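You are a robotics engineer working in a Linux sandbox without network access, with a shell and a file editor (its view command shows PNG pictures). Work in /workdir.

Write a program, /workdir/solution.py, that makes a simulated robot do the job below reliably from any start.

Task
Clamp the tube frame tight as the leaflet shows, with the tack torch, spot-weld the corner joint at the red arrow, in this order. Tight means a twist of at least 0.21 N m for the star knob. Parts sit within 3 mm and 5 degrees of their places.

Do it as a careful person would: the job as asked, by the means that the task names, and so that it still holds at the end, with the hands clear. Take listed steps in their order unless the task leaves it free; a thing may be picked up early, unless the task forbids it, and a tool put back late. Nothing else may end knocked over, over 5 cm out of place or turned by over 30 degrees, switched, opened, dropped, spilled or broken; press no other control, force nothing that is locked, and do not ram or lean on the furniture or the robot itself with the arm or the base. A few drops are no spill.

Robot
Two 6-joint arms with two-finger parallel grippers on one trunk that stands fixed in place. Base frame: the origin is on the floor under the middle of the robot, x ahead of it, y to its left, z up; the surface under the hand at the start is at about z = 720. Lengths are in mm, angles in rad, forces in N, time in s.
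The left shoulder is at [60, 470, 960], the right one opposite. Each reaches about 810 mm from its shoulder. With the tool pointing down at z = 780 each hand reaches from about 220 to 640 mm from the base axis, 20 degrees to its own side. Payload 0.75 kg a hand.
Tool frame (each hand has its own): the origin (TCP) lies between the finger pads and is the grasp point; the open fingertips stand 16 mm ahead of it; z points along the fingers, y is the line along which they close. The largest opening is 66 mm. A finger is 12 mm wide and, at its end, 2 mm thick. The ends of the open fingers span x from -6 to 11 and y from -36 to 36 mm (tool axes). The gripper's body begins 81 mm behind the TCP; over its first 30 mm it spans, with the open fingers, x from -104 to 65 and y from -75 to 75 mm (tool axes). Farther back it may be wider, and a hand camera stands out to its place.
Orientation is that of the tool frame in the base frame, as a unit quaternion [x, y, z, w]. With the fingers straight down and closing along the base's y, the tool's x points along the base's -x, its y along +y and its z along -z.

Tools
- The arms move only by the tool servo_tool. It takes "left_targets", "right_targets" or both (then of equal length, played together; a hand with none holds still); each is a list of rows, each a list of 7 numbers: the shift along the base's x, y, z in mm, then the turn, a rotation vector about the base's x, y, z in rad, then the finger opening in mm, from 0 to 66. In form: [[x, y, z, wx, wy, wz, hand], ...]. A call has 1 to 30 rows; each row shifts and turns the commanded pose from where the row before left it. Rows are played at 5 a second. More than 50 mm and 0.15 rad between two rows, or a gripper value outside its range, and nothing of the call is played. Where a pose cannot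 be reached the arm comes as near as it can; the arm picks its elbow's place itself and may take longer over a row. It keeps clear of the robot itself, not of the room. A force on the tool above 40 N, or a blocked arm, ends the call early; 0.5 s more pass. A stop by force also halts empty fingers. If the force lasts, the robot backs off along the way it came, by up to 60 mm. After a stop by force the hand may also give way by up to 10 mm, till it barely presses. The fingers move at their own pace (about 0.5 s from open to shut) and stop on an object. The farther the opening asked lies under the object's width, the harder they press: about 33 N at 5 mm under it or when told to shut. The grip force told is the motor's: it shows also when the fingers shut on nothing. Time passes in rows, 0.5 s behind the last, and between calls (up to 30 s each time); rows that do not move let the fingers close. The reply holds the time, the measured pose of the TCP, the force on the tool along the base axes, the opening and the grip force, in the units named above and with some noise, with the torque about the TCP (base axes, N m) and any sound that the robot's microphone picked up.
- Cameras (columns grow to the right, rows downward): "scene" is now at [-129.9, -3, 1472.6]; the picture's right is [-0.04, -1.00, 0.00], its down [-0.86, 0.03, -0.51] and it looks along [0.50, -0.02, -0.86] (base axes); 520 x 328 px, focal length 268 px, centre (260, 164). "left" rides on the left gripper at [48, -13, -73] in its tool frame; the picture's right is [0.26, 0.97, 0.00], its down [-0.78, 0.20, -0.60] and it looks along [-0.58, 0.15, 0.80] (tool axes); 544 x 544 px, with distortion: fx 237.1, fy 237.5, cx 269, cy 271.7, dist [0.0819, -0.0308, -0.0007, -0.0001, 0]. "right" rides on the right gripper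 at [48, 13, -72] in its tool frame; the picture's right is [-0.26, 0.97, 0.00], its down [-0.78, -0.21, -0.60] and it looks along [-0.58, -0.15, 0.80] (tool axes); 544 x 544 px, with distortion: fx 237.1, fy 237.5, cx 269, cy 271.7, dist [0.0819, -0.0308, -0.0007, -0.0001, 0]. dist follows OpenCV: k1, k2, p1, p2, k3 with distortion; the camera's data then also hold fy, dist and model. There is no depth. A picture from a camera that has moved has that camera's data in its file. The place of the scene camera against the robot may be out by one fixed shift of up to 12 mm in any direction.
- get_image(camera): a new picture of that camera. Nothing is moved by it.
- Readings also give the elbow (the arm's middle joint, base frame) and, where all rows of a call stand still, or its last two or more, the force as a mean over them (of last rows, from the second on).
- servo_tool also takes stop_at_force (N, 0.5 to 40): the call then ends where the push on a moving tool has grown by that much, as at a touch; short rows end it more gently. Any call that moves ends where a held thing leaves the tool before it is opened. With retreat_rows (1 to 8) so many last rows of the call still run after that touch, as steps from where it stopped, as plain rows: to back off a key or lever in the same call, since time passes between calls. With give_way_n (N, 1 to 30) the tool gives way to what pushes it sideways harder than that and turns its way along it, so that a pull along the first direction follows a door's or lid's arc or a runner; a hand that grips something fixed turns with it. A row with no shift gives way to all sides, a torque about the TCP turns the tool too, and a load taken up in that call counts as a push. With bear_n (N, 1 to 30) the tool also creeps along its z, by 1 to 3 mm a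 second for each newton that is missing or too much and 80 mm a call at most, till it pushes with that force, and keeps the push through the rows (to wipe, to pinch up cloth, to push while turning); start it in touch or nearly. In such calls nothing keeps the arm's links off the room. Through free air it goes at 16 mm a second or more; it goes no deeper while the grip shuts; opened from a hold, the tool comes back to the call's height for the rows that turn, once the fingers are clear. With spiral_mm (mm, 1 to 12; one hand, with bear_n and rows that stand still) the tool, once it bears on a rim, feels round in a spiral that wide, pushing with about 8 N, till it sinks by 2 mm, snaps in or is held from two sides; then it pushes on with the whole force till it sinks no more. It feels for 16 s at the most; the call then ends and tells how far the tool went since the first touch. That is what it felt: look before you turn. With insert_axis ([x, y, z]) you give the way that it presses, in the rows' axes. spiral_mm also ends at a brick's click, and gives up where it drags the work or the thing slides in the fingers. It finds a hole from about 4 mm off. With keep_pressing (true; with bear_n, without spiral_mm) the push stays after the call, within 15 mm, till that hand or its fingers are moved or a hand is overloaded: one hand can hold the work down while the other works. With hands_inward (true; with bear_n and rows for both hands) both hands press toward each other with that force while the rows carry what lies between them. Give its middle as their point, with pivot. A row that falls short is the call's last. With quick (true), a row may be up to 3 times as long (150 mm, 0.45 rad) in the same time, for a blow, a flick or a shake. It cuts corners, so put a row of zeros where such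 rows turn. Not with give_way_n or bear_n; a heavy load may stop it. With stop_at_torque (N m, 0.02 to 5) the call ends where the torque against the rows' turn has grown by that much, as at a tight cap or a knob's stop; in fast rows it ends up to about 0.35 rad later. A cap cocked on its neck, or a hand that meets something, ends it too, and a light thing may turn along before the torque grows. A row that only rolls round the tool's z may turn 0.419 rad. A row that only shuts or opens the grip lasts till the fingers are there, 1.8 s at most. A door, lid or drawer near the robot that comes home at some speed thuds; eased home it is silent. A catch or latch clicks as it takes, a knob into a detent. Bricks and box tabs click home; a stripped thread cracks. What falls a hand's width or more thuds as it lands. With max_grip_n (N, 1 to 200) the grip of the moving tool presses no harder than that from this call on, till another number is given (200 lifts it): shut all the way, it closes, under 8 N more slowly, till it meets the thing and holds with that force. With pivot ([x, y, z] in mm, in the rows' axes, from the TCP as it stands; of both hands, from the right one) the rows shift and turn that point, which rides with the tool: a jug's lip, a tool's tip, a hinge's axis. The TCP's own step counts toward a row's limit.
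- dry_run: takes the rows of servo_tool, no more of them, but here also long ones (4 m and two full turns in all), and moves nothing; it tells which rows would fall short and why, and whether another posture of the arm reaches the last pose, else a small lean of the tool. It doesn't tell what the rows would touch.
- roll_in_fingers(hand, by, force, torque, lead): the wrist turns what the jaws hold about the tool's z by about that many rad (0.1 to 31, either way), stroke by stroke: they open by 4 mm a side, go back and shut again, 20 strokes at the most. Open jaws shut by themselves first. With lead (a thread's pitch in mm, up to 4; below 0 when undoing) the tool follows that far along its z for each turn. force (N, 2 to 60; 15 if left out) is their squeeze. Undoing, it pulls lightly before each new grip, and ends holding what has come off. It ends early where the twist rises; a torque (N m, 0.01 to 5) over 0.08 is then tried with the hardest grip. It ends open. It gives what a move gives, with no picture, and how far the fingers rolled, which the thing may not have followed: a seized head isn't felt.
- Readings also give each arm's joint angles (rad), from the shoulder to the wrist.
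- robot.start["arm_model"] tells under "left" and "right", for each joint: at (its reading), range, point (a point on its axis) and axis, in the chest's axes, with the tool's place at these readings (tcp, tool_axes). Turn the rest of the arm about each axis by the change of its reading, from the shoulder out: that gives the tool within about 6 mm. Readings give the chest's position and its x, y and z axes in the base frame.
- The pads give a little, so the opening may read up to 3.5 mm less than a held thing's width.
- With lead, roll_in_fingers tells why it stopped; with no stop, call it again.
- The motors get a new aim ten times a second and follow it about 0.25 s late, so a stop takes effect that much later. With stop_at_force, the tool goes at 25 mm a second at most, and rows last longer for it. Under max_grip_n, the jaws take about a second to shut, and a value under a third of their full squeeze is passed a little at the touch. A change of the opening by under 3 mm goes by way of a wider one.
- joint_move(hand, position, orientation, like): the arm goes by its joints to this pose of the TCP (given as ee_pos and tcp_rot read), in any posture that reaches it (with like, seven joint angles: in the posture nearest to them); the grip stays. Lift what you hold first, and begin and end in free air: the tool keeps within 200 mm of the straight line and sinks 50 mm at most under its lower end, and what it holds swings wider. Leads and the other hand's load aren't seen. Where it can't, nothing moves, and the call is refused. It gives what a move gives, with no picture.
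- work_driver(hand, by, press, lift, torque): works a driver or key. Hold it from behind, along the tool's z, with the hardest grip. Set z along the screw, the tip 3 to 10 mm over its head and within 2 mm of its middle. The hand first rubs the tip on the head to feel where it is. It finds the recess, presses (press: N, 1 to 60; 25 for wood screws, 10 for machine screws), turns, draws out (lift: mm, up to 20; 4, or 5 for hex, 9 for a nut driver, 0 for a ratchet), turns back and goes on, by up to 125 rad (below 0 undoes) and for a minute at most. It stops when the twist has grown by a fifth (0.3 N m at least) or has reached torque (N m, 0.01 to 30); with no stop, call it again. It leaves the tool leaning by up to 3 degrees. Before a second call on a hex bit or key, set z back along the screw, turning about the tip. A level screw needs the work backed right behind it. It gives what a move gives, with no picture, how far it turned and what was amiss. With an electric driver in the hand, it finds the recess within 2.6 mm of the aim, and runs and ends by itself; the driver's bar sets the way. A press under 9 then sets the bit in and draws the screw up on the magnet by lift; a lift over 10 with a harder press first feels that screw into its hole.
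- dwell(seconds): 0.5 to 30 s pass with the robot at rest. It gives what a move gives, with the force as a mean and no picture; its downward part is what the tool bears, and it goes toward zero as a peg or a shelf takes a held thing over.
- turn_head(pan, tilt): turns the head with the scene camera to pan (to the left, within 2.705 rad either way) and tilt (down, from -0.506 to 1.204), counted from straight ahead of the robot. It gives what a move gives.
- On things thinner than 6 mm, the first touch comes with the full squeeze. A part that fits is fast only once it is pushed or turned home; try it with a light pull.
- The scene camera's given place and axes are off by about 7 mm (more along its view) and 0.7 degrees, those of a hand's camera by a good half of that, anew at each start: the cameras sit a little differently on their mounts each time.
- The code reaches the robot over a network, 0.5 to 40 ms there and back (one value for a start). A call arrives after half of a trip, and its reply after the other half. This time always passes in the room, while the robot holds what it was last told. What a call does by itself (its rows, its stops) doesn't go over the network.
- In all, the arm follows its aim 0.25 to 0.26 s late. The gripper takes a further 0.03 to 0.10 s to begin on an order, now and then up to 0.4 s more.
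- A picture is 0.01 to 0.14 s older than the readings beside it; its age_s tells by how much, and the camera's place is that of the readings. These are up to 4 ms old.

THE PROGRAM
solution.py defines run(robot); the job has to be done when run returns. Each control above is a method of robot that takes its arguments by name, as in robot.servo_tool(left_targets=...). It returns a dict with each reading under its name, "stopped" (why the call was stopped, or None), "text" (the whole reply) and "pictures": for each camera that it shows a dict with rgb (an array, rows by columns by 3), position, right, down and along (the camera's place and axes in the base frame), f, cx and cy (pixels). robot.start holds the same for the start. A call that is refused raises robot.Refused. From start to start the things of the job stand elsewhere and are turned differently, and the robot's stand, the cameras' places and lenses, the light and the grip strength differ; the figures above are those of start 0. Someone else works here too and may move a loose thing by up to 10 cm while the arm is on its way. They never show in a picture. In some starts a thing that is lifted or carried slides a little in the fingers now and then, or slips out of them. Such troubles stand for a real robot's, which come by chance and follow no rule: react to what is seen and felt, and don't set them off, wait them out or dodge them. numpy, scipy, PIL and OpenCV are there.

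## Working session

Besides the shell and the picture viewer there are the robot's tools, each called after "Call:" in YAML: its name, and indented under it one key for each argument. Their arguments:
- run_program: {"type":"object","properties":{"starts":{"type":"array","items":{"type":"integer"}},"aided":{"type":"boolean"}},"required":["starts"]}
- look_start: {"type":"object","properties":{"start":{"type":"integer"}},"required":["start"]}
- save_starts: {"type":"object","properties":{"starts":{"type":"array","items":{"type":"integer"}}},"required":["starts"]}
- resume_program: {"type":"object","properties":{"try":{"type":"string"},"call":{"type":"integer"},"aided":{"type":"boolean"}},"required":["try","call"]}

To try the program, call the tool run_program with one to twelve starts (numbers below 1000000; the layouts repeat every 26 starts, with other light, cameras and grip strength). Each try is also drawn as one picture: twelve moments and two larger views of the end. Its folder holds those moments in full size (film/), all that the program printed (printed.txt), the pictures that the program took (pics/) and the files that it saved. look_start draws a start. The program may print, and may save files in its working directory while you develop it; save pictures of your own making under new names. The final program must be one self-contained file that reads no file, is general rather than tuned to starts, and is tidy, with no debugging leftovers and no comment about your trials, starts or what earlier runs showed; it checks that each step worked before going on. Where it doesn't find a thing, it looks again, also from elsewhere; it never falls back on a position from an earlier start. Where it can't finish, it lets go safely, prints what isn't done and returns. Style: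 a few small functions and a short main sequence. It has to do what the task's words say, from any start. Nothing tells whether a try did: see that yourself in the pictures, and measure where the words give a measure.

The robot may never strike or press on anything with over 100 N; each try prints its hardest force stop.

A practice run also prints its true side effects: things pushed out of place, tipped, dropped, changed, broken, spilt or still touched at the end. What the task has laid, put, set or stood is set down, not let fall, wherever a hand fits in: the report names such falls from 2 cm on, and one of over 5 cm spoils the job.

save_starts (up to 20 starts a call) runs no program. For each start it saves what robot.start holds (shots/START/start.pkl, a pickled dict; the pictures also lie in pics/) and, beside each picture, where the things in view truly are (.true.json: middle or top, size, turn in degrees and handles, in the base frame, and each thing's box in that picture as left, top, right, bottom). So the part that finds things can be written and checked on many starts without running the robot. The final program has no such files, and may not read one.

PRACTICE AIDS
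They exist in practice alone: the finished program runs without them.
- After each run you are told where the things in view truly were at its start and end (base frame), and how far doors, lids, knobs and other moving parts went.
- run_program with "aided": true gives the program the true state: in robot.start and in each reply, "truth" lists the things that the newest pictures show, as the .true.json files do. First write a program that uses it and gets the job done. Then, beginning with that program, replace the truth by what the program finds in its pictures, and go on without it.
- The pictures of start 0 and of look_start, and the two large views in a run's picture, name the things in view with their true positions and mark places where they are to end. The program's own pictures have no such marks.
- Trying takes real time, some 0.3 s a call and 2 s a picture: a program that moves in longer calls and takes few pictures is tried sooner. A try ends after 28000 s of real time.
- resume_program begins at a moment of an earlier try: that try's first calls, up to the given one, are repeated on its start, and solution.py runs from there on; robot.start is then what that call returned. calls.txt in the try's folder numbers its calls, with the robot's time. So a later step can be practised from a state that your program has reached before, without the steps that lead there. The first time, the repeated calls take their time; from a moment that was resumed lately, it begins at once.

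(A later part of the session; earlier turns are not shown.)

```bash
cd /workdir; cat src/a_geometry.py src/b_vision.py
```

```text
"""Builds the tube frame in its jig, clamps it and tacks the marked corner.

Lengths are in mm. The world frame is the jig's: its origin is the middle of the
plate's top, x points away from the robot, y to the left and z up. Each arm is
calibrated against the jig's blue blocks through its own hand camera.
"""
import itertools

import cv2
import numpy as np
from scipy.optimize import least_squares
from scipy.spatial.transform import Rotation

BENCH_HEIGHT, TABLE = 720.0, -12.0
DEG = np.pi / 180
DOWN = np.diag([-1.0, 1.0, -1.0, 1.0])


def log(*a):  #DBG
    print(CELL.robot.stamp() if CELL else "", *a, file=LOG, flush=True)  #DBG
CELL, LOG = None, None  #DBG
np.set_printoptions(precision=2, suppress=True, linewidth=200)  #DBG
class Failed(Exception):
    """A step that could not be done."""


    """Something is not as expected: look, and try the step again."""


# ---------------------------------------------------------------- poses

def shift(x=0.0, y=0.0, z=0.0):
    pose = np.eye(4)
    pose[:3, 3] = x, y, z
    return pose


def twist(v):
    """Pose of a shift v[:3] and a rotation vector v[3:]; also of a stack of them."""
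    v = np.array(v, float)
    pose = np.zeros(v.shape[:-1] + (4, 4))
    pose[..., :3, :3] = Rotation.from_rotvec(v[..., 3:]).as_matrix()
    pose[..., :3, 3] = v[..., :3]
    pose[..., 3, 3] = 1
    return pose


def untwist(pose):
    return np.r_[pose[:3, 3], Rotation.from_matrix(pose[:3, :3]).as_rotvec()]


def turn(axis, angle):
    pose, i, j = np.eye(4), (axis + 1) % 3, (axis + 2) % 3
    pose[i, i] = pose[j, j] = np.cos(angle)
    pose[j, i], pose[i, j] = np.sin(angle), -np.sin(angle)
    return pose


def rx(angle):
    return turn(0, angle)


def ry(angle):
    return turn(1, angle)


def rz(angle):
    return turn(2, angle)


def flat(x, y, z, yaw=0.0):
    return shift(x, y, z) @ rz(yaw)


def frame(origin, *axes):
    pose = shift(*origin)
    pose[:3, :3] = Rotation.from_matrix(np.array(axes).T).as_matrix()
    return pose


def apply(pose, points):
    """Points carried by a pose; a stack of poses gives a stack of point sets."""
    moved = np.asarray(points, float) @ np.swapaxes(pose[..., :3, :3], -1, -2)
    return moved + (pose[:3, 3] if pose.ndim == 2 else pose[:, None, :3, 3])


def yaw_of(pose):
    return np.arctan2(pose[1, 0], pose[0, 0])


def wrap(angle, period=2 * np.pi):
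    return (angle + period / 2) % period - period / 2


def circle(count):
    angles = np.arange(count) * 2 * np.pi / count
    return np.stack([np.cos(angles), np.sin(angles)], 1)


def grid(*axes):
    return np.stack(np.meshgrid(*axes, indexing="ij"), -1).reshape(-1, len(axes)).astype(float)


def span(x0, x1, y0, y1, z0, z1):
    """The box between these bounds: its pose and half size."""
    return shift((x0 + x1) / 2, (y0 + y1) / 2, (z0 + z1) / 2), np.array([x1 - x0, y1 - y0, z1 - z0]) / 2


def carried(pose, boxes):
    return [(pose @ inner, half) for inner, half in boxes]


inv, norm = np.linalg.inv, np.linalg.norm


# ---------------------------------------------------------------- pictures

class Picture:
    """A picture with its lens. `read` is the camera's pose as the robot reads it,
    `pose` the best estimate of it in the world, `hidden` what the fingers cover."""

    def __init__(self, data):
        self.rgb = data["rgb"].astype(np.float32)
        self.grey = self.rgb.mean(2)
        self.read = frame(*(data[key] for key in ("position", "right", "down", "along")))
        self.focal = np.array([data["f"], data.get("fy", data["f"])])
        self.centre = np.array([data["cx"], data["cy"]])
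        self.lens = data.get("dist", np.zeros(5))
        self.pose = self.read
        self.hidden = np.zeros(self.grey.shape, np.float32)

    def distort(self, xy):
        k1, k2, p1, p2, k3 = self.lens
        x, y = xy[..., 0], xy[..., 1]
        r2 = np.minimum(x * x + y * y, 3.0)
        gain = 1 + r2 * (k1 + r2 * (k2 + r2 * k3))
        return np.stack([x * gain + 2 * p1 * x * y + p2 * (r2 + 2 * x * x),
                         y * gain + p1 * (r2 + 2 * y * y) + 2 * p2 * x * y], -1)

    def pixels(self, points):
        """Pixels of points given in the camera's frame."""
        xy = np.clip(points[..., :2] / np.maximum(points[..., 2:], 0.1), -4, 4)
        return self.distort(xy) * self.focal + self.centre

    def project(self, points):
        return self.pixels(apply(inv(self.pose), points))

    def rays(self, pixels):
        """World directions in which pixels look."""
        xy = seen = (np.asarray(pixels, float) - self.centre) / self.focal
        for _ in range(10):
            xy = xy + seen - self.distort(xy)
        rays = np.concatenate([xy, np.ones_like(xy[..., :1])], -1) @ self.pose[:3, :3].T
        return rays / norm(rays, axis=-1, keepdims=True)

    def on_plane(self, pixels, z):
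        rays = self.rays(pixels)
        return self.pose[:3, 3] + rays * (z - self.pose[2, 3]) / np.minimum(rays[..., 2:], -1e-3)

    def shows(self, pixels):
        return sample(self.hidden, pixels, outside=1.0) < 0.01

    def blueness(self):
        red, _, blue = cv2.split(cv2.GaussianBlur(self.rgb, (0, 0), 0.6))
        return (blue - red) / (blue + red + 12)


def sample(image, pixels, outside=0.0):
    """Values of an image at any array of pixels."""
    at = np.asarray(pixels, np.float32).reshape(-1, 2)
    padded = np.resize(at, (len(at) // 1000 + 1, 1000, 2)) if len(at) else np.zeros((1, 1, 2), np.float32)
    values = cv2.remap(image, padded, None, cv2.INTER_LINEAR, borderValue=(outside,) * 3)
    return values.reshape(-1, *image.shape[2:])[:len(at)].reshape(np.shape(pixels)[:-1] + image.shape[2:])


def blobs(mask, least):
    """Pixel coordinates of each connected patch of at least that many pixels."""
    count, labels, stats, _ = cv2.connectedComponentsWithStats(mask.astype(np.uint8), connectivity=4)
    return [np.argwhere(labels == i)[:, ::-1] for i in range(1, count) if stats[i, cv2.CC_STAT_AREA] >= least]


def outline(corners, spacing, margin=1.5):
    """Samples along a level, counter-clockwise polygon: point, direction, outward normal."""
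    corners, rows = np.array(corners, float), []
    for a, b in zip(corners, np.roll(corners, -1, 0)):
        length = norm(b - a)
        along = (b - a) / length
        for s in np.linspace(margin, length - margin, max(int(length / spacing) + 1, 8 if length > 18 else 3)):
            rows.append([a + s * along, along, np.cross(along, [0, 0, 1])])
    return np.array(rows)


def rectangle(x0, x1, y0, y1, z):
    return [(x0, y0, z), (x1, y0, z), (x1, y1, z), (x0, y1, z)]


def edge_pixels(pic, view, edges):
    """Pixels and outward pixel normals of edge samples; `view` is their frame seen from the camera."""
    at = pic.pixels(apply(view, edges[:, 0]))
    along = pic.pixels(apply(view, edges[:, 0] + 0.1 * edges[:, 1])) - at
    out = pic.pixels(apply(view, edges[:, 0] + 0.1 * edges[:, 2])) - at
    normal = along[..., ::-1] * [1, -1] / (norm(along, axis=-1, keepdims=True) + 1e-9)
    return at, normal * np.sign((normal * out).sum(-1, keepdims=True))


def find_steps(field, at, normal, reach):
    """Place and height of the field's best rise within `reach` pixels along each normal."""
    offsets = np.arange(-reach - 1, reach + 1.01, 0.25)
    profile = sample(field, at[:, None] + offsets[:, None] * normal[:, None])
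    rise, offsets = profile[:, 6:] - profile[:, :-6], offsets[3:-3]
    best = np.argmax((rise * (1 - 0.4 * (offsets / reach) ** 2))[:, 1:-1], 1) + 1
    near = abs(np.arange(len(offsets)) - best[:, None]) <= 6
    height = (rise * near).max(1)
    weight = np.maximum(rise - 0.6 * height[:, None], 0) * near + 1e-9 * near
    return at + ((weight * offsets).sum(1) / weight.sum(1))[:, None] * normal, height


def solve(errors, x, sigma, scale):
    """Robust least squares with a prior of zero +- sigma; gives the solution and its spread."""
    for _ in range(5):
        error = errors(x)
        slope = np.stack([(errors(x + 0.001 * step) - error) / 0.001 for step in np.diag(sigma)], 1)
        weighted = slope.T / (scale ** 2 + error ** 2) / 4
        spread = inv(weighted @ slope + np.eye(len(x)))
        x = x - sigma * (spread @ (weighted @ error + x / sigma))
    return x, spread * np.outer(sigma, sigma)


def behind(eye, points, boxes):
    """Which points are covered from `eye` by one of the boxes (pose, half size)."""
    covered = np.zeros(len(points), bool)
    for pose, half in boxes:
        start = apply(inv(pose), eye)
        ray = apply(inv(pose), points) - start + 1e-9
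        a, b = (-half - start) / ray, (half - start) / ray
        enter, leave = np.minimum(a, b).max(1), np.maximum(a, b).min(1)
        covered |= (enter < leave) & (leave > 0) & (enter < 1 - 2.5 / norm(ray, axis=1))
    return covered


# ---------------------------------------------------------------- the jig

BLOCK_TOP, BLOCK_WALL, CHAMFER = 7.8, 5.5, 2.3
BLOCKS = [(x0, x1, y - 39.65, y + 39.65)
          for x0, x1 in ((-79.65, -45.35), (-24.65, 24.65), (45.35, 79.65)) for y in (-100, 0, 100)]
BLOCKS += [(*sorted((sx * x0, sx * x1)), *sorted((sy * y0, sy * y1))) for sx in (-1, 1) for sy in (-1, 1)
           for x0, x1, y0, y1 in ((100.35, 113.45, 60.4, 119.6), (60.3, 99.6, 160.35, 173.5))]
BLOCK_CENTRES = np.array([((x0 + x1) / 2, (y0 + y1) / 2, BLOCK_WALL) for x0, x1, y0, y1 in BLOCKS])
BLOCK_AREAS = np.array([(x1 - x0 + 3) * (y1 - y0 + 3) for x0, x1, y0, y1 in BLOCKS])


def block_edges():
    """Samples on the blocks' level edges: point, direction, and the normals of both faces."""
    up, rows = np.array([0, 0, 1.0]), []
    for x0, x1, y0, y1 in BLOCKS:
        for z, inset, faces in ((0, 0, (-9, 0)), (BLOCK_WALL, 0, (0, 1)), (BLOCK_TOP, CHAMFER, (1, 9))):
            for point, along, out in outline(rectangle(x0 + inset, x1 - inset, y0 + inset, y1 - inset, z), 5, 2.5):
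                a, b = (np.sign(k) * up if abs(k) > 1 else out + k * up for k in faces)
                rows.append([point, along, a + b, a, b])
    return np.array(rows)


BLOCK_EDGES = block_edges()


def match_blocks(pic, sigma):
    """Moves the picture's pose so that its blue patches fall on the blocks, if enough of them do."""
    patches = [p for p in blobs(pic.blueness() > 0.12, 12) if pic.shows(p + [[[3, 3]], [[-3, -3]]]).all()]
    shapes = [cv2.minAreaRect(pic.on_plane(p, BLOCK_WALL)[:, :2].astype(np.float32)) for p in patches]
    if len(shapes) < 6:
        return False
    centres, areas = np.array([(*s[0], BLOCK_WALL) for s in shapes]), np.array([np.prod(s[1]) + 1 for s in shapes])
    alike = abs(np.log(areas[:, None] / BLOCK_AREAS)) < 0.75
    pixels = pic.project(centres)

    def pairs(points, limit):
        gaps = np.where(alike, norm(points[:, None] - BLOCK_CENTRES, axis=2), 1e3)
        return gaps.argmin(1), np.maximum(1 - (gaps.min(1) / limit) ** 2, 0)

    guesses = [shift(*BLOCK_CENTRES[j]) @ rz(yaw) @ shift(*-centres[i])
               for i, j in np.argwhere(alike) for yaw in np.arange(-24, 25, 4) * DEG]
    if not guesses:
        return False
    pic.pose = max(guesses, key=lambda guess: pairs(apply(guess, centres), 24)[1].sum()) @ pic.pose
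    for limit in (24, 15, 10):
        block, good = pairs(pic.on_plane(pixels, BLOCK_WALL), limit)
        if (good > 0).sum() < 6:
            return False
        points, targets, start = BLOCK_CENTRES[block[good > 0]], pixels[good > 0], pic.pose
        x, _ = solve(lambda x: (pic.pixels(apply(inv(start @ twist(x)), points)) - targets).ravel(),
                     np.zeros(6), sigma, 1.0)
        pic.pose = start @ twist(x)
    return True


def track_jig(pic, sigma, boxes=(), reaches=(8, 4, 2)):
    """Refines the picture's pose on the blocks' outlines. Gives its spread, or None if they don't fit."""
    start, x, blue = pic.pose, np.zeros(6), pic.blueness()
    if (blue > 0.15).sum() < 100:
        return None
    field = pic.rgb[..., 0] - pic.rgb[..., 2] * np.median((pic.rgb[..., 0] / (pic.rgb[..., 2] + 1))[blue > 0.15])
    eye = start[:3, 3]
    facing = np.einsum("nfk,nk->nf", BLOCK_EDGES[:, 3:], eye - BLOCK_EDGES[:, 0]) > 0
    edges = BLOCK_EDGES[facing[:, 0] != facing[:, 1]]
    blocks = [(shift(*c[:2], 0), np.array([(x1 - x0) / 2 - 1, (y1 - y0) / 2 - 1, BLOCK_WALL + 1]))
              for c, (x0, x1, y0, y1) in zip(BLOCK_CENTRES, BLOCKS)]
    edges = edges[~behind(eye, edges[:, 0], [*((pose, half + 1) for pose, half in boxes), *blocks])]
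    for reach in reaches:
        at, normal = edge_pixels(pic, inv(start @ twist(x)), edges)
        found, height = find_steps(field, at, normal, reach)
        shown = pic.shows(at + 3 * normal) & pic.shows(at - 3 * normal)
        use = shown & (height > 5) & (sample(blue, found - 2 * normal) > 0.1) & (sample(blue, found + 2 * normal) < 0.06)
        if use.sum() < 30:
            return None

        def errors(x):
            return ((pic.pixels(apply(inv(start @ twist(x)), edges[use, 0])) - found[use]) * normal[use]).sum(1)

        x, spread = solve(errors, x, sigma, reach / 6)
    share = (abs(errors(x)) < 0.7).sum() / shown.sum()
    pic.info = (int(shown.sum()), int(use.sum()), round(share, 2), round(float(np.median(abs(errors(x)))), 2))  #DBG
    if share < 0.35:
        return None
    pic.pose = start @ twist(x)
    return spread
```

```bash
cd /workdir; cat src/c_parts.py
```

```text
# ---------------------------------------------------------------- parts

SIZES = {"long tube": (320, 20, 20), "cross tube": (159, 20, 20), "short tube": (79, 20, 20),
         "clamp bar": (320, 25, 10), "star knob": (32, 32, 20), "tack torch": (130, 32, 36), "nozzle": (46, 17, 17)}
COUNTS = {"long tube": 2, "cross tube": 4, "short tube": 6, "clamp bar": 1, "star knob": 2, "tack torch": 1}
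HOLE, RING = 5.0, 6.0
NOZZLE = shift(-155.5, 0, -59) @ ry(-57 * DEG) @ shift(x=23)
TORCH_ENDS = [span(-130, -65, -7, 7, -11, 8), (NOZZLE @ shift(x=6), np.array([29, 8, 8])), span(65, 110, -9, 9, -9, 9)]
TORCH_HEIGHT = 91.0
ROUNDED = {"tack torch": np.array([corner + 6 * np.array([a * c, a * s, b]) for corner in grid((-59, 59), (-10, 10), (-12, 12))
                                   for a, b in circle(16) for c, s in circle(16)[:8]]),
           "nozzle": np.array([(x, *radius * way) for x, radius in ((-23, 6.3), (-12, 8.3), (23, 8.5)) for way in circle(32)])}


class Part:
    """A part as a box about its middle, with x along its length."""

    def __init__(self, kind, pose):
        self.kind, self.pose, self.half = kind, pose, np.array(SIZES[kind]) / 2
        self.score, self.placed, self.lost = 0.0, False, False
        self.points = np.concatenate([apply(inner, box_points(half, 8)) for inner, half in self.shape])
        if kind == "star knob":
            self.points = self.points[norm(self.points[:, :2], axis=1) < 17.5]

    @property
    def shape(self):
        return [(np.eye(4), self.half), *(TORCH_ENDS if self.kind == "tack torch" else ())]

    @property
    def box(self):
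        return self.pose, self.half * ([0.9, 0.9, 1] if self.kind == "star knob" else 1)

    @property
    def boxes(self):
        return [self.box] + carried(self.pose, self.shape[1:])

    @property
    def on_table(self):
        return self.pose[2, 3] - self.half[2] < TABLE + 1

    def off(self, pose):
        """How far the lower edges of both ends lie from where they would in that pose, along its axes."""
        ends = self.half * [[-1, 0, -1], [1, 0, -1]]
        return apply(inv(pose) @ self.pose, ends) - ends


def box_points(half, spacing):
    """Points on the faces of a box."""
    points = grid(*(np.linspace(-h, h, int(2 * h / spacing) + 2) for h in half))
    return points[(abs(points) >= np.array(half) - 1e-6).any(1)]


def distance_to(box, points):
    """Signed distances of points from a box."""
    out = abs(apply(inv(box[0]), points)) - box[1]
    return norm(np.maximum(out, 0), axis=-1) + np.minimum(out.max(-1), 0)


def paint_of(pic, kind):
    """A picture in which parts of this kind are bright: by their metal, colour or brass ring."""
    red, green, blue = cv2.split(pic.rgb)
    if kind == "star knob":
        return red - np.median(((red + 1) / (blue + 1))[(pic.grey > 25) & (pic.hidden == 0)]) * blue
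    if kind == "nozzle":
        return 300 * (red - green) / (red + green + 60)
    return {"clamp bar": red - green + 40, "tack torch": blue - red}.get(kind, pic.rgb.min(2))


def rim(x, z, radius, outward):
    return [[(x + radius * u, radius * v, z), (-v, u, 0), (outward * u, outward * v, 0)] for u, v in circle(24)]


def silhouette(points, eye):
    """Edge samples round a convex body as the eye sees it."""
    seen = (points - eye) @ np.linalg.svd(eye[None])[2].T
    hull = points[cv2.convexHull((seen[:, 1:] / seen[:, :1]).astype(np.float32), returnPoints=False)[:, 0]]
    hull = np.r_[hull, hull[:1]]
    way = np.r_[0, np.cumsum(norm(np.diff(hull, axis=0), axis=1))]
    ring = np.array([np.interp(np.arange(0, way[-1], 2.0), way, column) for column in hull.T]).T
    along = np.roll(ring, -1, 0) - np.roll(ring, 1, 0)
    out = np.cross(along, ring - eye)
    out *= np.sign((out * ring).sum(1, keepdims=True)) / norm(out, axis=1, keepdims=True)
    return np.stack([ring, along / norm(along, axis=1, keepdims=True), out], 1)


def box_edges(part, eye):
    """Edge samples of the top face, its holes and the foot of the side turned to the eye (in the part's frame),
    the edge that each belongs to, and for each edge how many pixels it may seem to lie off."""
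    a, b, c = part.half
    if part.kind == "star knob":
        return np.array(rim(0, c, RING, 1)), np.full(24, 4), np.ones(6)
    if part.kind in ROUNDED:
        edges = silhouette(ROUNDED[part.kind], eye)
        edges = edges[edges[:, 0, 0] < a - 2] if part.kind == "nozzle" else edges
        return edges, np.where(abs(edges[:, 2, 0]) > 0.3, 5, 4), np.full(6, 0.3)
    edges = outline(rectangle(-a, a, -b, b, c), 3.0, 2.5)
    group = np.round(np.arctan2(edges[:, 2, 1], edges[:, 2, 0]) / (np.pi / 2)).astype(int) % 4
    turned = np.array([eye[0] - a, eye[1] - b, -eye[0] - a, -eye[1] - b])
    side = (group % 2 == 1) & (turned[group] > 6)
    foot = edges[side] - [[0, 0, 2 * c], [0, 0, 0], [0, 0, 1]]
    holes = rim(-100, c, HOLE, -1) + rim(100, c, HOLE, -1) if part.kind == "clamp bar" else []
    blur = np.r_[np.where(turned > -2, 1.0, 0.2), 1.0, 1.0]
    return np.array([*edges, *foot, *holes]), np.r_[group, [4] * len(foot), [5] * len(holes)].astype(int), blur


class Outline:
    """The edges of a part as one picture shows them."""

    def __init__(self, pic, part, boxes, ends):
        self.pic, self.view, self.field = pic, inv(pic.pose) @ part.pose, -paint_of(pic, part.kind)
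        self.edges, self.group, blur = box_edges(part, inv(self.view)[:3, 3])
        self.blur = blur * min(pic.focal[0] / norm(self.view[:3, 3]) + 0.2, 1.5)
        self.end = np.isin(self.group, (0, 2, 5))
        eye, points = pic.pose[:3, 3], apply(part.pose, self.edges[:, 0])
        blend = behind(eye, eye + 4 * (points - eye), [(pose, half + 4) for pose, half in boxes if "tube" in part.kind])
        self.clear = ~behind(eye, points, boxes) & ~(self.end & {"all": False, "clear": blend, "none": True}[ends])

    def search(self, x, reach):
        at, self.normal = edge_pixels(self.pic, self.view @ twist(x), self.edges)
        self.found, height = find_steps(self.field, at, self.normal, reach)
        self.shown = self.clear & self.pic.shows(at + 2 * self.normal) & self.pic.shows(at - 2 * self.normal)
        self.weight = np.sqrt(np.clip(height / 40, 0, 1)) * (self.shown & (height > 7))

    def errors(self, x, bias):
        off = self.pic.pixels(apply(self.view @ twist(x), self.edges[:, 0])) - self.found
        return ((off * self.normal).sum(1) - bias[self.group]) * self.weight


def fit_box(pics, part, sigma, reaches, boxes=(), ends="all"):
    """Moves a part, within sigma along and about its own axes, onto its edges in the pictures; of its ends
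    "all", "none" or those count that stand "clear" of the boxes behind them.
    Gives the share of its visible edges that were found: that of its sides or of its ends, if less."""
    outlines, x = [Outline(pic, part, boxes, ends) for pic in pics], np.zeros(6 + 6 * len(pics))

    def errors(x):
        return np.concatenate([o.errors(x[:6], bias) for o, bias in zip(outlines, x[6:].reshape(-1, 6))])

    def every(name):
        return np.concatenate([getattr(o, name) for o in outlines])

    for reach in reaches:
        for o in outlines:
            o.search(x[:6], reach)
        if np.count_nonzero(every("weight")) < 12:
            return 0.0
        x, _ = solve(errors, x, np.r_[sigma, every("blur")], max(reach / 5, 0.4))
    good, shown, end = abs(errors(x)) < 0.9 * every("weight"), every("shown"), every("end")
    part.pose = part.pose @ twist(x[:6])
    part.info = (int((shown & ~end).sum()), int((good & ~end).sum()), int((shown & end).sum()), int((good & end).sum()))  #DBG
    sides, tips = ((good & which).sum() / (shown & which).sum() if (shown & which).sum() > 3 else 0.6 for which in (~end, end))
    return min(sides, 1.4 * tips)


def on_bench(points):
    """Which points lie on the bench, in front of the leaflet and the welder."""
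    x, y = points[..., 0], points[..., 1]
    return (x > -205) & (x < np.where(y > 30, 265, 335)) & (abs(y) < 620)


def heights_under(points, supports):
    """The height of the topmost of these level boxes under each point."""
    heights = np.full(len(points), TABLE)
    for pose, half in supports:
        over = (abs(apply(inv(pose), points))[:, :2] <= half[:2]).all(1)
        heights[over] = np.maximum(heights[over], pose[2, 3] + half[2])
    return heights


def lay(kind, x, y, yaw, supports):
    """A part lying level on what is there."""
    part = Part(kind, flat(x, y, 0, yaw))
    part.pose[2, 3] = heights_under(apply(part.pose, part.points * [0.9, 0.5, 0]), supports).max() + part.half[2]
    return part


def guess_bars(pic, kinds, supports):
    """Tubes or the bar as patches of the right length suggest them."""
    paint, thick = paint_of(pic, kinds[0]), SIZES[kinds[0]][2]
    ground = pic.on_plane(grid(*map(np.arange, paint.shape))[:, ::-1], TABLE + thick).reshape(*paint.shape, 3)
    bench = on_bench(ground) & (pic.hidden == 0)
    if bench.sum() < 500:
        return
    dark, bright = np.percentile(paint[bench], [40, 99.7])
    for level in (0.3, 0.45, 0.6, 0.75, 0.88):
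        for patch in blobs((pic.hidden == 0) & (paint > dark + level * max(bright - dark, 40)), 25):
            for height in (TABLE, 0, BLOCK_TOP, 20) if bench[patch[:, 1], patch[:, 0]].mean() > 0.5 else ():
                centre, size, angle = cv2.minAreaRect(pic.on_plane(patch, height + thick)[:, :2].astype(np.float32))
                for kind in kinds:
                    if -18 < max(size) - SIZES[kind][0] < 30 and 8 < min(size) < 50:
                        part = lay(kind, *centre, (angle + 90 * (size[0] < size[1])) * DEG, supports)
                        if abs(part.pose[2, 3] - thick / 2 - height) < 1:
                            yield part


def overlap(a, b):
    return distance_to(a.box, apply(b.pose, box_points(b.half * [1, 0, 0], 8))).min() < 3


def find_bars(pic, known, supports):
    """The tubes and the bar that the picture shows besides the known parts."""
    found, sigma = [], np.array([12, 12, 0.01, 1e-5, 1e-5, 0.1])
    for kinds in (["long tube", "cross tube", "short tube"], ["clamp bar"]):
        for part in guess_bars(pic, kinds, supports):
            scale = pic.focal[0] / norm(part.pose[:3, 3] - pic.pose[:3, 3])
            part.score = fit_box([pic], part, sigma, (max(10 * scale, 3), max(4 * scale, 2), 1.5))
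            found.append(part)
    parts = []
    for part in sorted(found, key=lambda part: -part.score - part.half[0] / 1000):
        if part.score > 0.6 and not any(overlap(part, other) for other in (*known, *parts)):
            parts.append(part)
    return parts


def find_torch(pic):
    """The torch in its stand, by its blue handle; None if the picture does not show it."""
    for patch in blobs(pic.blueness() > 0.12, 60):
        centre, size, angle = cv2.minAreaRect(pic.on_plane(patch, TORCH_HEIGHT)[:, :2].astype(np.float32))
        torch = Part("tack torch", flat(*centre, TORCH_HEIGHT, wrap((angle + 90 * (size[0] < size[1])) * DEG, np.pi)))
        if 120 < max(size) < 190 and on_bench(torch.pose[:3, 3]):
            if fit_box([pic], torch, np.array([12, 12, 0.01, 1e-5, 1e-5, 0.1]), (4, 2, 1.5)) > 0.6:
                return torch


def find_joint(pic):
    """The top of the frame's corner joint at the red arrow on the plate; None if no arrow shows."""
    points = grid(range(-134, 135, 2), range(-190, 191, 2), [0])
    red = points[sample(paint_of(pic, "nozzle"), pic.project(points)) > 55]
    return np.r_[np.sign(np.median(red[:, :2], 0)) * (80, 150), 20] if len(red) > 30 else None


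def find_knobs(pic, centre, radius, supports):
    """The knobs whose brass rings show about a point, the clearest first."""
    steps = np.arange(-radius, radius + 1)
    pixels = pic.project(grid(steps, steps, [0]) + centre).reshape(len(steps), len(steps), 2)
    brass = np.where(pic.shows(pixels), sample(paint_of(pic, "star knob"), pixels), 0).astype(np.float32)

    def moved(offset):
        return cv2.warpAffine(brass, np.c_[np.eye(2), offset], brass.shape)

    rises = [moved(4.9 * way) - np.maximum(moved(9.2 * way), brass) for way in circle(12)]
    score, knobs = np.partition(rises, 2, axis=0)[2], []
    for patch in blobs(score > 6, 1):
        v, u = patch[score[patch[:, 1], patch[:, 0]].argmax()]
        for height in (TABLE, 0, BLOCK_TOP, 20, 30):
            knob = lay("star knob", *pic.on_plane(pixels[u, v], height + 20)[:2], 0, supports)
            if knob.pose[2, 3] - 10 < height + 1:
                knob.score = score[u, v]
                knobs.append(knob)
                break
    return sorted(knobs, key=lambda knob: -knob.score)
```

```bash
cd /workdir; cat src/d_arm.py
```

```text
# ---------------------------------------------------------------- arms

UPPER_ARM, BEND, FOREARM, HAND = 305.85, 0.196, 300.0, 199.8
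REACH, SHOULDER_END, OPEN = 598.0, 1.215, 66.0
STIFFNESS = np.array([1, 6, 5, 0.6, 1, 0.3])
CALIBRATION_PRIOR = np.array([15] * 3 + [0.02] * 3 + [0.04] * 6 + [4] * 3 + [0.007] * 3)
FINGERTIP = shift(2, 0, 16)
FINGER = np.array([(16, -4, 8, 0, 2), (-35, -27, 30, 3, 23), (-55, -27, 30, 5, 25), (-70, -22, 22, 7, 27)])
HAND_BODY = np.concatenate([box_points(half, spacing) + centre for centre, half, spacing in (
    ((0, 0, -86), (23, 76, 14), 12), ((53, 0, -81), (11, 22, 11), 8),
    ((-86, 0, -116), (27, 23, 22), 12), ((0, 0, -165), (38, 38, 60), 25))])
HAND_BOXES = [span(-30, 30, -45, 45, -70, 16), span(-113, 64, -76, 76, -140, -70), span(-40, 40, -40, 40, -230, -140)]
FINGER_POINTS = np.array([(x, y, z) for z, x0, x1, y0, y1 in np.array(
    [np.interp(np.arange(-16, 71, 5), -FINGER[:, 0], column) for column in FINGER.T]).T
    for x in np.linspace(x0, x1, int((x1 - x0) / 7) + 2) for y in (y0, y1)])


def finger(side, width):
    """Points on one finger, in the tool's frame."""
    return (FINGER_POINTS + [0, width / 2, 0]) * [1, side, 1]


def hand_points(width):
    return np.concatenate([finger(-1, width), finger(1, width), HAND_BODY])


def wrist_of(pose):
    return pose[:3, 3] - HAND * pose[:3, 2]


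def lead(q, way):
    """How far a joint's aim must lie beyond q, against its sag and against its friction on that way."""
    lever = np.sin(q[1] + BEND)
    friction, sag = np.array([1.8, 12.7 + 11 * lever, 7, 1.5, 4, 2.8]), np.array([0, 13.5 + 19 * lever, 9, 0, 0, 0])
    return (way * friction - sag) / 1000


def line(start, goal, pace):
    """Poses from after one pose straight up to another, `pace` mm apart at most."""
    way, spin = goal[:3, 3] - start[:3, 3], untwist(inv(start) @ goal)[3:]
    count = int(max(norm(way), 200 * norm(spin)) / pace) + 1
    return [shift(*u * way) @ start @ twist([0, 0, 0, *u * spin]) for u in np.arange(1, count + 1) / count]


class Arm:
    """One arm. Its joints stick within a band about their aim, which every move makes up for;
    its true pose differs from the read one by a model that is fitted to views of the jig."""

    def __init__(self, robot, side):
        self.robot, self.side, self.sign = robot, side, -1 if side == "left" else 1
        self.shoulder = np.add(robot.start["arm_model"][side]["point"][1], robot.start["chest position"])
        self.base = self.fitted_base = self.rough_base = np.eye(4)
        self.offsets, self.views, self.push = np.zeros(6), [], 0
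        self.mount = self.read_mount = self.nominal_mount()
        self.grip, self.load, self.hold, self.first_hold, self.parked = OPEN, None, None, None, False
        self.note(robot.start)
        self.anchor()

    def nominal_mount(self):
        right, along = np.array([-0.2564 * self.sign, 0.9666, 0]), np.array([-0.5769, -0.153 * self.sign, 0.8024])
        return frame((48.3, 13 * self.sign, -71.8), right, np.cross(along, right), along)

    def forward(self, q):
        """The tool's pose in the robot's frame as these joint readings tell it."""
        s = self.sign
        return (shift(*self.shoulder) @ rz(s * q[0]) @ ry(q[1] + BEND) @ shift(z=UPPER_ARM) @ ry(q[2] - BEND)
                @ shift(z=FOREARM) @ rz(s * q[3]) @ ry(q[4]) @ rz(s * q[5]) @ shift(z=HAND))

    def backward(self, pose):
        w = wrist_of(pose) - self.shoulder
        fold = np.arccos(np.clip((w @ w - UPPER_ARM ** 2 - FOREARM ** 2) / (2 * UPPER_ARM * FOREARM), -1, 0.98))
        lean = np.arctan2(norm(w[:2]), w[2]) - np.arctan2(FOREARM * np.sin(fold), UPPER_ARM + FOREARM * np.cos(fold))
        heading = np.arctan2(w[1], w[0])
        m = ry(-lean - fold) @ rz(-heading) @ pose
        return np.array([self.sign * heading, lean - BEND, fold + BEND, self.sign * np.arctan2(m[1, 2], m[0, 2]),
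                         np.arccos(np.clip(m[2, 2], -1, 1)), self.sign * np.arctan2(m[2, 1], -m[2, 0])])

    def pose_at(self, q):
        return self.base @ self.forward(q + self.offsets)

    def joints_for(self, pose):
        return self.backward(inv(self.base) @ pose) - self.offsets

    @property
    def pose(self):
        return self.pose_at(self.q)

    @property
    def root(self):
        return apply(self.base, self.shoulder)

    def spare_reach(self, pose, swivel=1.5):
        """By how many mm the arm could reach farther than this pose; below 0 if it cannot take it."""
        distance = norm(wrist_of(pose) - self.root)
        if not 200 < distance < REACH + 4:
            return -1.0
        q = self.joints_for(pose)
        if abs(q[3]) > swivel or not 0.25 < q[4] < 2.1 or abs(q[5]) > 2.92:
            return -1.0
        return min(REACH - distance, REACH - norm(wrist_of(self.forward(q)) - self.shoulder), 450 * (SHOULDER_END - q[1]))

    def rest_pose(self):
        return self.base @ shift(*self.shoulder + [300, -60 * self.sign, -20]) @ DOWN

    def view_of(self, spot, ahead, aside, height, yaw, lean):
        """A pose near a spot, counted along the way from the shoulder to it, and drawn back into reach."""
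        heading = flat(*spot, 0, np.arctan2(*(spot - self.root[:2])[::-1]))
        poses = [heading @ shift(ahead - back, aside, height) @ ry(-lean * DEG) @ rz(yaw * DEG) @ DOWN
                 for back in range(0, 400, 10)]
        return next((pose for pose in poses if self.spare_reach(pose) > 12), self.rest_pose())

    def way_over(self, start, goal, height):
        """Rows of joint values: straight up to that height, over by the joints, and straight down."""
        up, down = (shift(z=max(height - pose[2, 3], 0)) @ pose for pose in (start, goal))
        a, b = self.joints_for(up), self.joints_for(down)
        count = int(max(norm(up[:3, 3] - down[:3, 3]) / 36, abs(b - a).max() / 0.13)) + 2
        shares = np.linspace(0, 1, count + 1)[1:]
        over = [a + (b - a) * (u + u * u * (3 - 2 * u)) / 2 for u in shares]
        rise, sink = ([self.joints_for(pose) for pose in line(*ends, 18)] for ends in ((start, up), (down, goal)))
        return rise + over + sink

    def note(self, reply):
        self.reply, self.width = reply, reply[self.side + "_grip_width"]
        read = shift(*reply[self.side + "_ee_pos"])
        read[:3, :3] = Rotation.from_quat(reply[self.side + "_tcp_rot"]).as_matrix()
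        self.q = self.backward(read)
        self.twist = float(np.dot(reply[self.side + "_ft_torque"], read[:3, 2]))
        self.place_load()

    def place_load(self):
        if self.load:
            self.load.pose = self.pose @ self.hold

    def anchor(self, aim=None):
        """Starts afresh from where the arm is; the robot's own aim is known only if it is given."""
        self.aim, self.aim_known = self.forward(self.q) if aim is None else aim, aim is not None
        self.target, self.farthest, self.way, self.bias = self.q, self.q, np.zeros(6), np.zeros(6)

    def yielding(self, q):
        """The change of the joints' aims that pushes straight down, for each mm that the tool would give."""
        drop = np.array([(self.forward(q) - self.forward(q + step))[2, 3] for step in np.eye(6) / 1000]) * 1000
        return drop / STIFFNESS / (drop @ (drop / STIFFNESS))

    def rows_to(self, q):
        joints = q + self.bias + lead(q, self.way) + self.push * self.yielding(q)
        joints[1:3] = min(joints[1], SHOULDER_END), max(joints[2], BEND + 0.15)
        aim = self.forward(joints)
        step = np.r_[aim[:3, 3] - self.aim[:3, 3], untwist(aim @ inv(self.aim))[3:]]
        count = int(max(norm(step[:3]) / 48, norm(step[3:]) / 0.145)) + 1
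        self.aim, self.target = aim, q
        return [[*step / count, self.grip]] * count

    def send(self, rows, **options):
        """Plays rows. Gives True unless they were cut short."""
        for first in range(0, len(rows), 30):
            targets = [[float(v) for v in row] for row in rows[first:first + 30]]
            self.note(self.robot.servo_tool(**{self.side + "_targets": targets}, **options))
            cut = self.reply["stopped"] or "out of reach" in self.reply["text"]
            if cut:
                log("cut short", self.side, self.reply["stopped"], self.reply["text"].split("\n")[0])  #DBG
                self.anchor()
            if self.load and self.width < 2 * self.load.half[1] - 9:
                part, self.load = self.load, None
                part.lost = True
                raise Again(f"the {part.kind} slipped out")
            if cut:
                return False
        return True

    def play(self, joints, free=True, **options):
        """Goes through rows of joint values. In free air, what is left of the error is learnt."""
        rows, self.parked = [], False
        for q in joints:
            turned = np.where(abs(q - self.farthest) > 0.0012, np.sign(q - self.farthest), self.way)
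            self.farthest = np.where(turned * (q - self.farthest) > 0, q, self.farthest)
            shoulder_turned, self.way = turned[1] != self.way[1], turned
            if shoulder_turned:
                rows += self.rows_to(self.target)
            rows += self.rows_to(q)
        done = self.send(rows + [[0] * 6 + [self.grip]] * free, **options)
        if done and free:
            self.bias = np.clip(self.bias + 0.55 * (self.target - self.q), -0.06, 0.06)
        return done

    def go(self, *goals, pace=12.0, **options):
        """Moves in straight lines through world poses at `pace` mm a row."""
        poses = [self.pose_at(self.target)]
        for goal in goals:
            poses += line(poses[-1], goal, pace)
        return self.play([self.joints_for(pose) for pose in poses[1:]], **options)

    def settle(self, goal, tolerance, tries=4):
        """Goes to a pose, again and again till the tool is within the tolerances along its own axes.
        Gives False if something holds it far off."""
        for attempt in range(tries):
            self.go(goal)
            error = abs(apply(inv(goal), self.pose[:3, 3]))
            if (error < tolerance).all() or attempt and error.max() > 6:
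                break
        return error.max() < 6

    def relax(self):
        """Stops pushing, and stays where it is."""
        self.way, self.farthest = np.zeros(6), self.q
        self.send(self.rows_to(self.q))

    def set_grip(self, width, rows=4, **options):
        self.grip = float(np.clip(width, 0, OPEN))
        return self.send([[0] * 6 + [self.grip]] * rows, **options)

    def wait(self, seconds):
        self.note(self.robot.dwell(seconds=seconds))

    def jump(self, pose):
        """Moves by the robot's own planner, after which its aim is known."""
        q = self.joints_for(pose)
        aim = self.forward(q + lead(q, 0))
        self.note(self.robot.joint_move(hand=self.side, position=aim[:3, 3].tolist(),
                                        orientation=Rotation.from_matrix(aim[:3, :3]).as_quat().tolist(),
                                        like=np.insert(q, 2, 0).tolist()))
        self.anchor(aim)

    def picture(self):
        pic = Picture(self.robot.get_image(camera=self.side)["pictures"][self.side])
        self.q = self.backward(pic.read @ inv(self.read_mount))
        pic.pose = self.pose @ self.mount
        for side in (-1, 1):
            points = apply(inv(self.mount), finger(side, self.width + 0.7))
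            for near in (points[:len(points) // 2], points[len(points) // 3:]):
                hull = cv2.convexHull(pic.pixels(near[near[:, 2] > 5]).round().astype(np.int32))
                cv2.fillConvexPoly(pic.hidden, hull, 1.0)
        pic.hidden = cv2.dilate(pic.hidden, np.ones((3, 3)))
        return pic

    def calibrate(self, pic, spread):
        """Adds a view of the jig, and fits base, joint offsets and camera mount to all views."""
        def errors(y):
            x = y * CALIBRATION_PRIOR
            self.base, self.offsets = twist(x[:6]) @ self.rough_base, x[6:12]
            self.mount = self.read_mount @ twist(x[12:])
            return np.concatenate([weight @ untwist(inv(pose) @ self.pose_at(q) @ self.mount)
                                   for q, pose, weight in self.views] + [y])

        noise = spread + np.diag([0.5] * 3 + [0.0018] * 3) ** 2
        self.views.append((self.q, pic.pose, np.linalg.cholesky(inv(noise)).T))
        errors(least_squares(errors, np.zeros(18), loss="soft_l1", f_scale=2.0).x)
        self.fitted_base = self.base
```

```bash
cd /workdir; cat src/e_plan.py; cat src/z_main.py
```

```text
# ---------------------------------------------------------------- planning

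STUD_TOP = 40.0
STUDS = [span(-4, 4, y - 4, y + 4, 0, STUD_TOP) for y in (-100, 100)]
PLATE = span(-135, 135, -190, 190, TABLE, 0)
JIG = [PLATE] + [span(*block, 0, BLOCK_TOP) for block in BLOCKS]
GROUND = [span(-195, 530, -615, 615, -60, TABLE - 5), PLATE, span(-113.5, 113.5, -173.5, 173.5, TABLE, 3)]
SURROUNDINGS = [span(272, 500, 50, 490, TABLE, 400), span(335, 600, -620, -290, TABLE, 400),
                span(520, 700, -900, 900, TABLE, 900), span(148, 210, 32, 104, TABLE, 30), span(173, 197, 58, 82, 30, 40)]
TRUNK = [span(-300, 195, -620, 620, 0, 835), span(-60, 165, 365, 575, 0, 1000), span(-60, 165, -575, -365, 0, 1000)]
STAND = [span(-73, 71, -32, 32, -103, -96), *(span(x - 6, x + 6, -28, 28, -103, -3) for x in (-50, 50))]
GRIP_DEPTH = {"clamp bar": 8.0, "star knob": 15.0}
RESTS = ([(-58, y, np.pi / 2) for y in (0, -50, 50, -100, 100)] + [(x, 0, 0) for x in (-28, 0, 28)]
         + [(-165, y, np.pi / 2) for y in (0, -80, 80)])
FINGER_GAP, HOVER, STROKE, REGRASP_COST = 4.0, 28.0, np.pi / 3, 7.0


def clearance(points, boxes):
    """The least distance between the points and the boxes."""
    low, high = points.min(0), points.max(0)
    near = [box for box in boxes
            if (abs(box[0][:3, 3] - (low + high) / 2) < (high - low) / 2 + abs(box[0][:3, :3]) @ box[1] + 30).all()]
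    return min([30.0] + [distance_to(box, points).min() for box in near])


def grasps(part):
    """Ways to hold a part by its top: (cost, the tool's pose in the part's frame). The hand leans along it."""
    length, _, top = part.half
    offsets = {160: (0, 25, 50, 70, 90, 110), 79.5: (0, 20, 40, 55), 39.5: (0, 12, 24), 16: (0,)}[length]
    for offset in sorted({*offsets, *(-o for o in offsets)}):
        for lean in (-36, -28, -20, -10, 0, 12, 24, 33, 40, 47):
            depth = GRIP_DEPTH.get(part.kind, 11.0) - 6 * abs(np.sin(lean * DEG))
            grasp = shift(offset, 0, top - depth) @ ry(-lean * DEG) @ DOWN @ inv(FINGERTIP)
            mark = apply(inv(grasp), [-106 if part.kind == "clamp bar" else -length, 0, top])
            unseen = mark[0] - 48 > 0.2 * (mark[2] + 72) and part.kind != "long tube"
            grazing = part.kind == "star knob" and lean > 24
            yield (offset / 45) ** 2 * (1 + length / 160) + ((lean + 5) / 24) ** 2 + unseen + 8 * grazing, grasp


def equal_poses(part, pose):
    """The poses that the part's symmetry makes the same."""
    count = 24 if part.kind == "star knob" else 2
    return [(0.0, pose @ rz(2 * np.pi * k / count)) for k in range(count)]


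def skewed_poses(part, pose):
    """Also poses a little off, into which the shutting fingers turn the part."""
    poses = equal_poses(part, pose)
    if part.kind == "star knob":
        return poses
    yaws = (0, -15, 15, -30, 30) if part.half[0] < 100 else (0,)
    return [(cost + (roll / 6) ** 2 + (yaw / 9) ** 2, p @ rz(yaw * DEG) @ rx(roll * DEG))
            for cost, p in poses for roll in (0, -9, 9, -18, 18) for yaw in yaws]


def opening_for(part, grasp):
    """The opening with which the fingers pass a part, from the tool's pose in the part's frame."""
    if part.kind == "star knob":
        return 2 * (part.half[1] + FINGER_GAP)
    along, _, up = abs(grasp[:3, 1])
    return 2 * (part.half[1] + FINGER_GAP) + 45 * along + 22 * up


class Stop:
    """How a hand takes or leaves a part: the tool's pose there and the shift by which it comes and goes."""

    def __init__(self, cost, tool, away, opening):
        self.cost, self.tool, self.away, self.opening = cost, tool, away, opening


def best_stop(arm, part, grasp, poses, at, boxes, sweep=(0,)):
    """The best stop for this grasp at one of the poses of a part that lies `at`; None if there is none.
    `sweep` gives the turns about the vertical that the hand must be able to make there."""
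    best = Stop(np.inf, None, None, None)
    for cost, pose in sorted(poses, key=lambda item: item[0]):
        tool = pose @ grasp
        if cost > best.cost or norm(wrist_of(tool) - arm.root) > REACH:
            continue
        tools = [pose @ rz(angle) @ grasp for angle in sweep]
        spare = min(arm.spare_reach(shift(z=z) @ t) for t in tools for z in (0, HOVER))
        cost += 6 * np.exp(-spare / 8) + 0.15 * abs(arm.joints_for(tool)[5])
        if spare < 0 or cost > best.cost or np.ptp([arm.joints_for(t)[5] for t in tools]) > 3.5:
            continue
        opening = opening_for(part, inv(at) @ tool)
        hand = hand_points(opening)
        room = min(clearance(apply(t, hand), boxes) for t in tools)
        load = apply(at, part.points[part.points[:, 2] > 9]) if part.kind == "star knob" else np.zeros((0, 3))
        for extra, away in enumerate((np.array([0, 0, HOVER]), -2 * HOVER * tool[:3, 2] * [1, 1, 0.35])):
            swept = np.concatenate([np.r_[apply(tool, hand), load] + u * away for u in (0.4, 0.7, 1.0, 1.6)])
            free = min(room, clearance(swept, boxes)) if room > 0 else -1
            total = cost + extra + 12 * np.exp(-free / 2.5)
            if free > 0 and total < best.cost and arm.spare_reach(shift(*away) @ tool) >= 0:
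                best = Stop(total, tool, away, opening)
            if free >= min(room, 8):
                break
    return best if best.cost < np.inf else None


def rests_for(part, supports, others):
    """The poses in which the part would lie steady and free, to be taken anew."""
    for place in RESTS:
        rested = lay(part.kind, *place, supports)
        bottom, spread = rested.pose[2, 3] - part.half[2], grid(*[np.linspace(-1, 1, 21)] * 2, [0])
        borne = spread[heights_under(apply(rested.pose, spread * part.half), supports) > bottom - 1, :2]
        around = apply(rested.pose, spread * (part.half + 6))
        if (min(*borne.max(0), *-borne.min(0)) > 0.35 and heights_under(around, supports).max() < bottom + 1
                and clearance(around, others) > 4 and norm(rested.pose[:2, 3] - part.pose[:2, 3]) > 20):
            yield rested.pose


class Leg:
    """One carry: an arm takes the part with a grasp and leaves it at a pose."""

    def __init__(self, arm, grasp, take, leave, cost):
        self.arm, self.grasp, self.take, self.leave, self.cost = arm, grasp, take, leave, cost


def plan_leg(arms, part, goal, rests, boxes):
    """The first carry on the cheapest way to the goal: straight there, or to one of the rests,
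    where the part can be taken anew. Gives it and whether it ends at the goal; None if there is no way."""
    sweep = (0, -STROKE / 2, STROKE / 2) if part.kind == "star knob" else (0,)
    ways = []
    for arm, (cost, grasp) in itertools.product(arms, grasps(part)):
        take = best_stop(arm, part, grasp, skewed_poses(part, part.pose), part.pose, boxes)
        leave = best_stop(arm, part, grasp, equal_poses(part, goal), goal, boxes, sweep)
        ways.append((arm, grasp, cost, take, leave))
    plans = [(Leg(arm, grasp, take, leave, 2 * cost + take.cost + leave.cost), True)
             for arm, grasp, cost, take, leave in ways if take and leave]
    for rest in rests:
        if any(leg.cost < REGRASP_COST + 4 for leg, _ in plans):
            break
        first, second = [], []
        for arm, grasp, cost, take, leave in ways:
            stop = best_stop(arm, part, grasp, equal_poses(part, rest), rest, boxes) if take or leave else None
            if stop and take:
                first.append(Leg(arm, grasp, take, stop, cost + take.cost + stop.cost))
            if stop and leave:
                second.append(2 * cost + stop.cost + leave.cost)
        if first and second:
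            leg = min(first, key=lambda leg: leg.cost)
            leg.cost += min(second) + REGRASP_COST
            plans.append((leg, False))
    return min(plans, key=lambda plan: plan[0].cost, default=None)


# ---------------------------------------------------------------- the job

TUBE_SEATS = ([("long tube", flat(x, 0, 10, np.pi / 2)) for x in (-90, 90)]
              + [("cross tube", flat(0, y, 10)) for y in (-150, 150, -50, 50)]
              + [("short tube", flat(x, y, 10, np.pi / 2)) for y in (100, -100, 0) for x in (35, -35)])


def job(cell):
    cell.find_station()
    cell.survey()
    for arm in cell.arms:
        cell.calibrate(arm)
    cell.survey()
    for kind, seat in TUBE_SEATS:
        cell.persist(Cell.bring, kind, seat, insert_tube)
        cell.robot.checkpoint(cell)  #DBG
    cell.persist(Cell.bring, "clamp bar", flat(0, 0, 25, np.pi / 2), insert_bar)
    cell.robot.checkpoint(cell)  #DBG
    for y in (100, -100):
        cell.persist(clamp, flat(0, y, KNOB_STARTED))
        cell.robot.checkpoint(cell)  #DBG
    for arm in cell.arms:
        cell.park(arm)
    cell.robot.checkpoint(cell)  #DBG


def run(robot):
    import sys; sys.path.insert(0, "/workdir"); import dbg; return dbg.run(robot, globals())  #DBG
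    job(Cell(robot))
```

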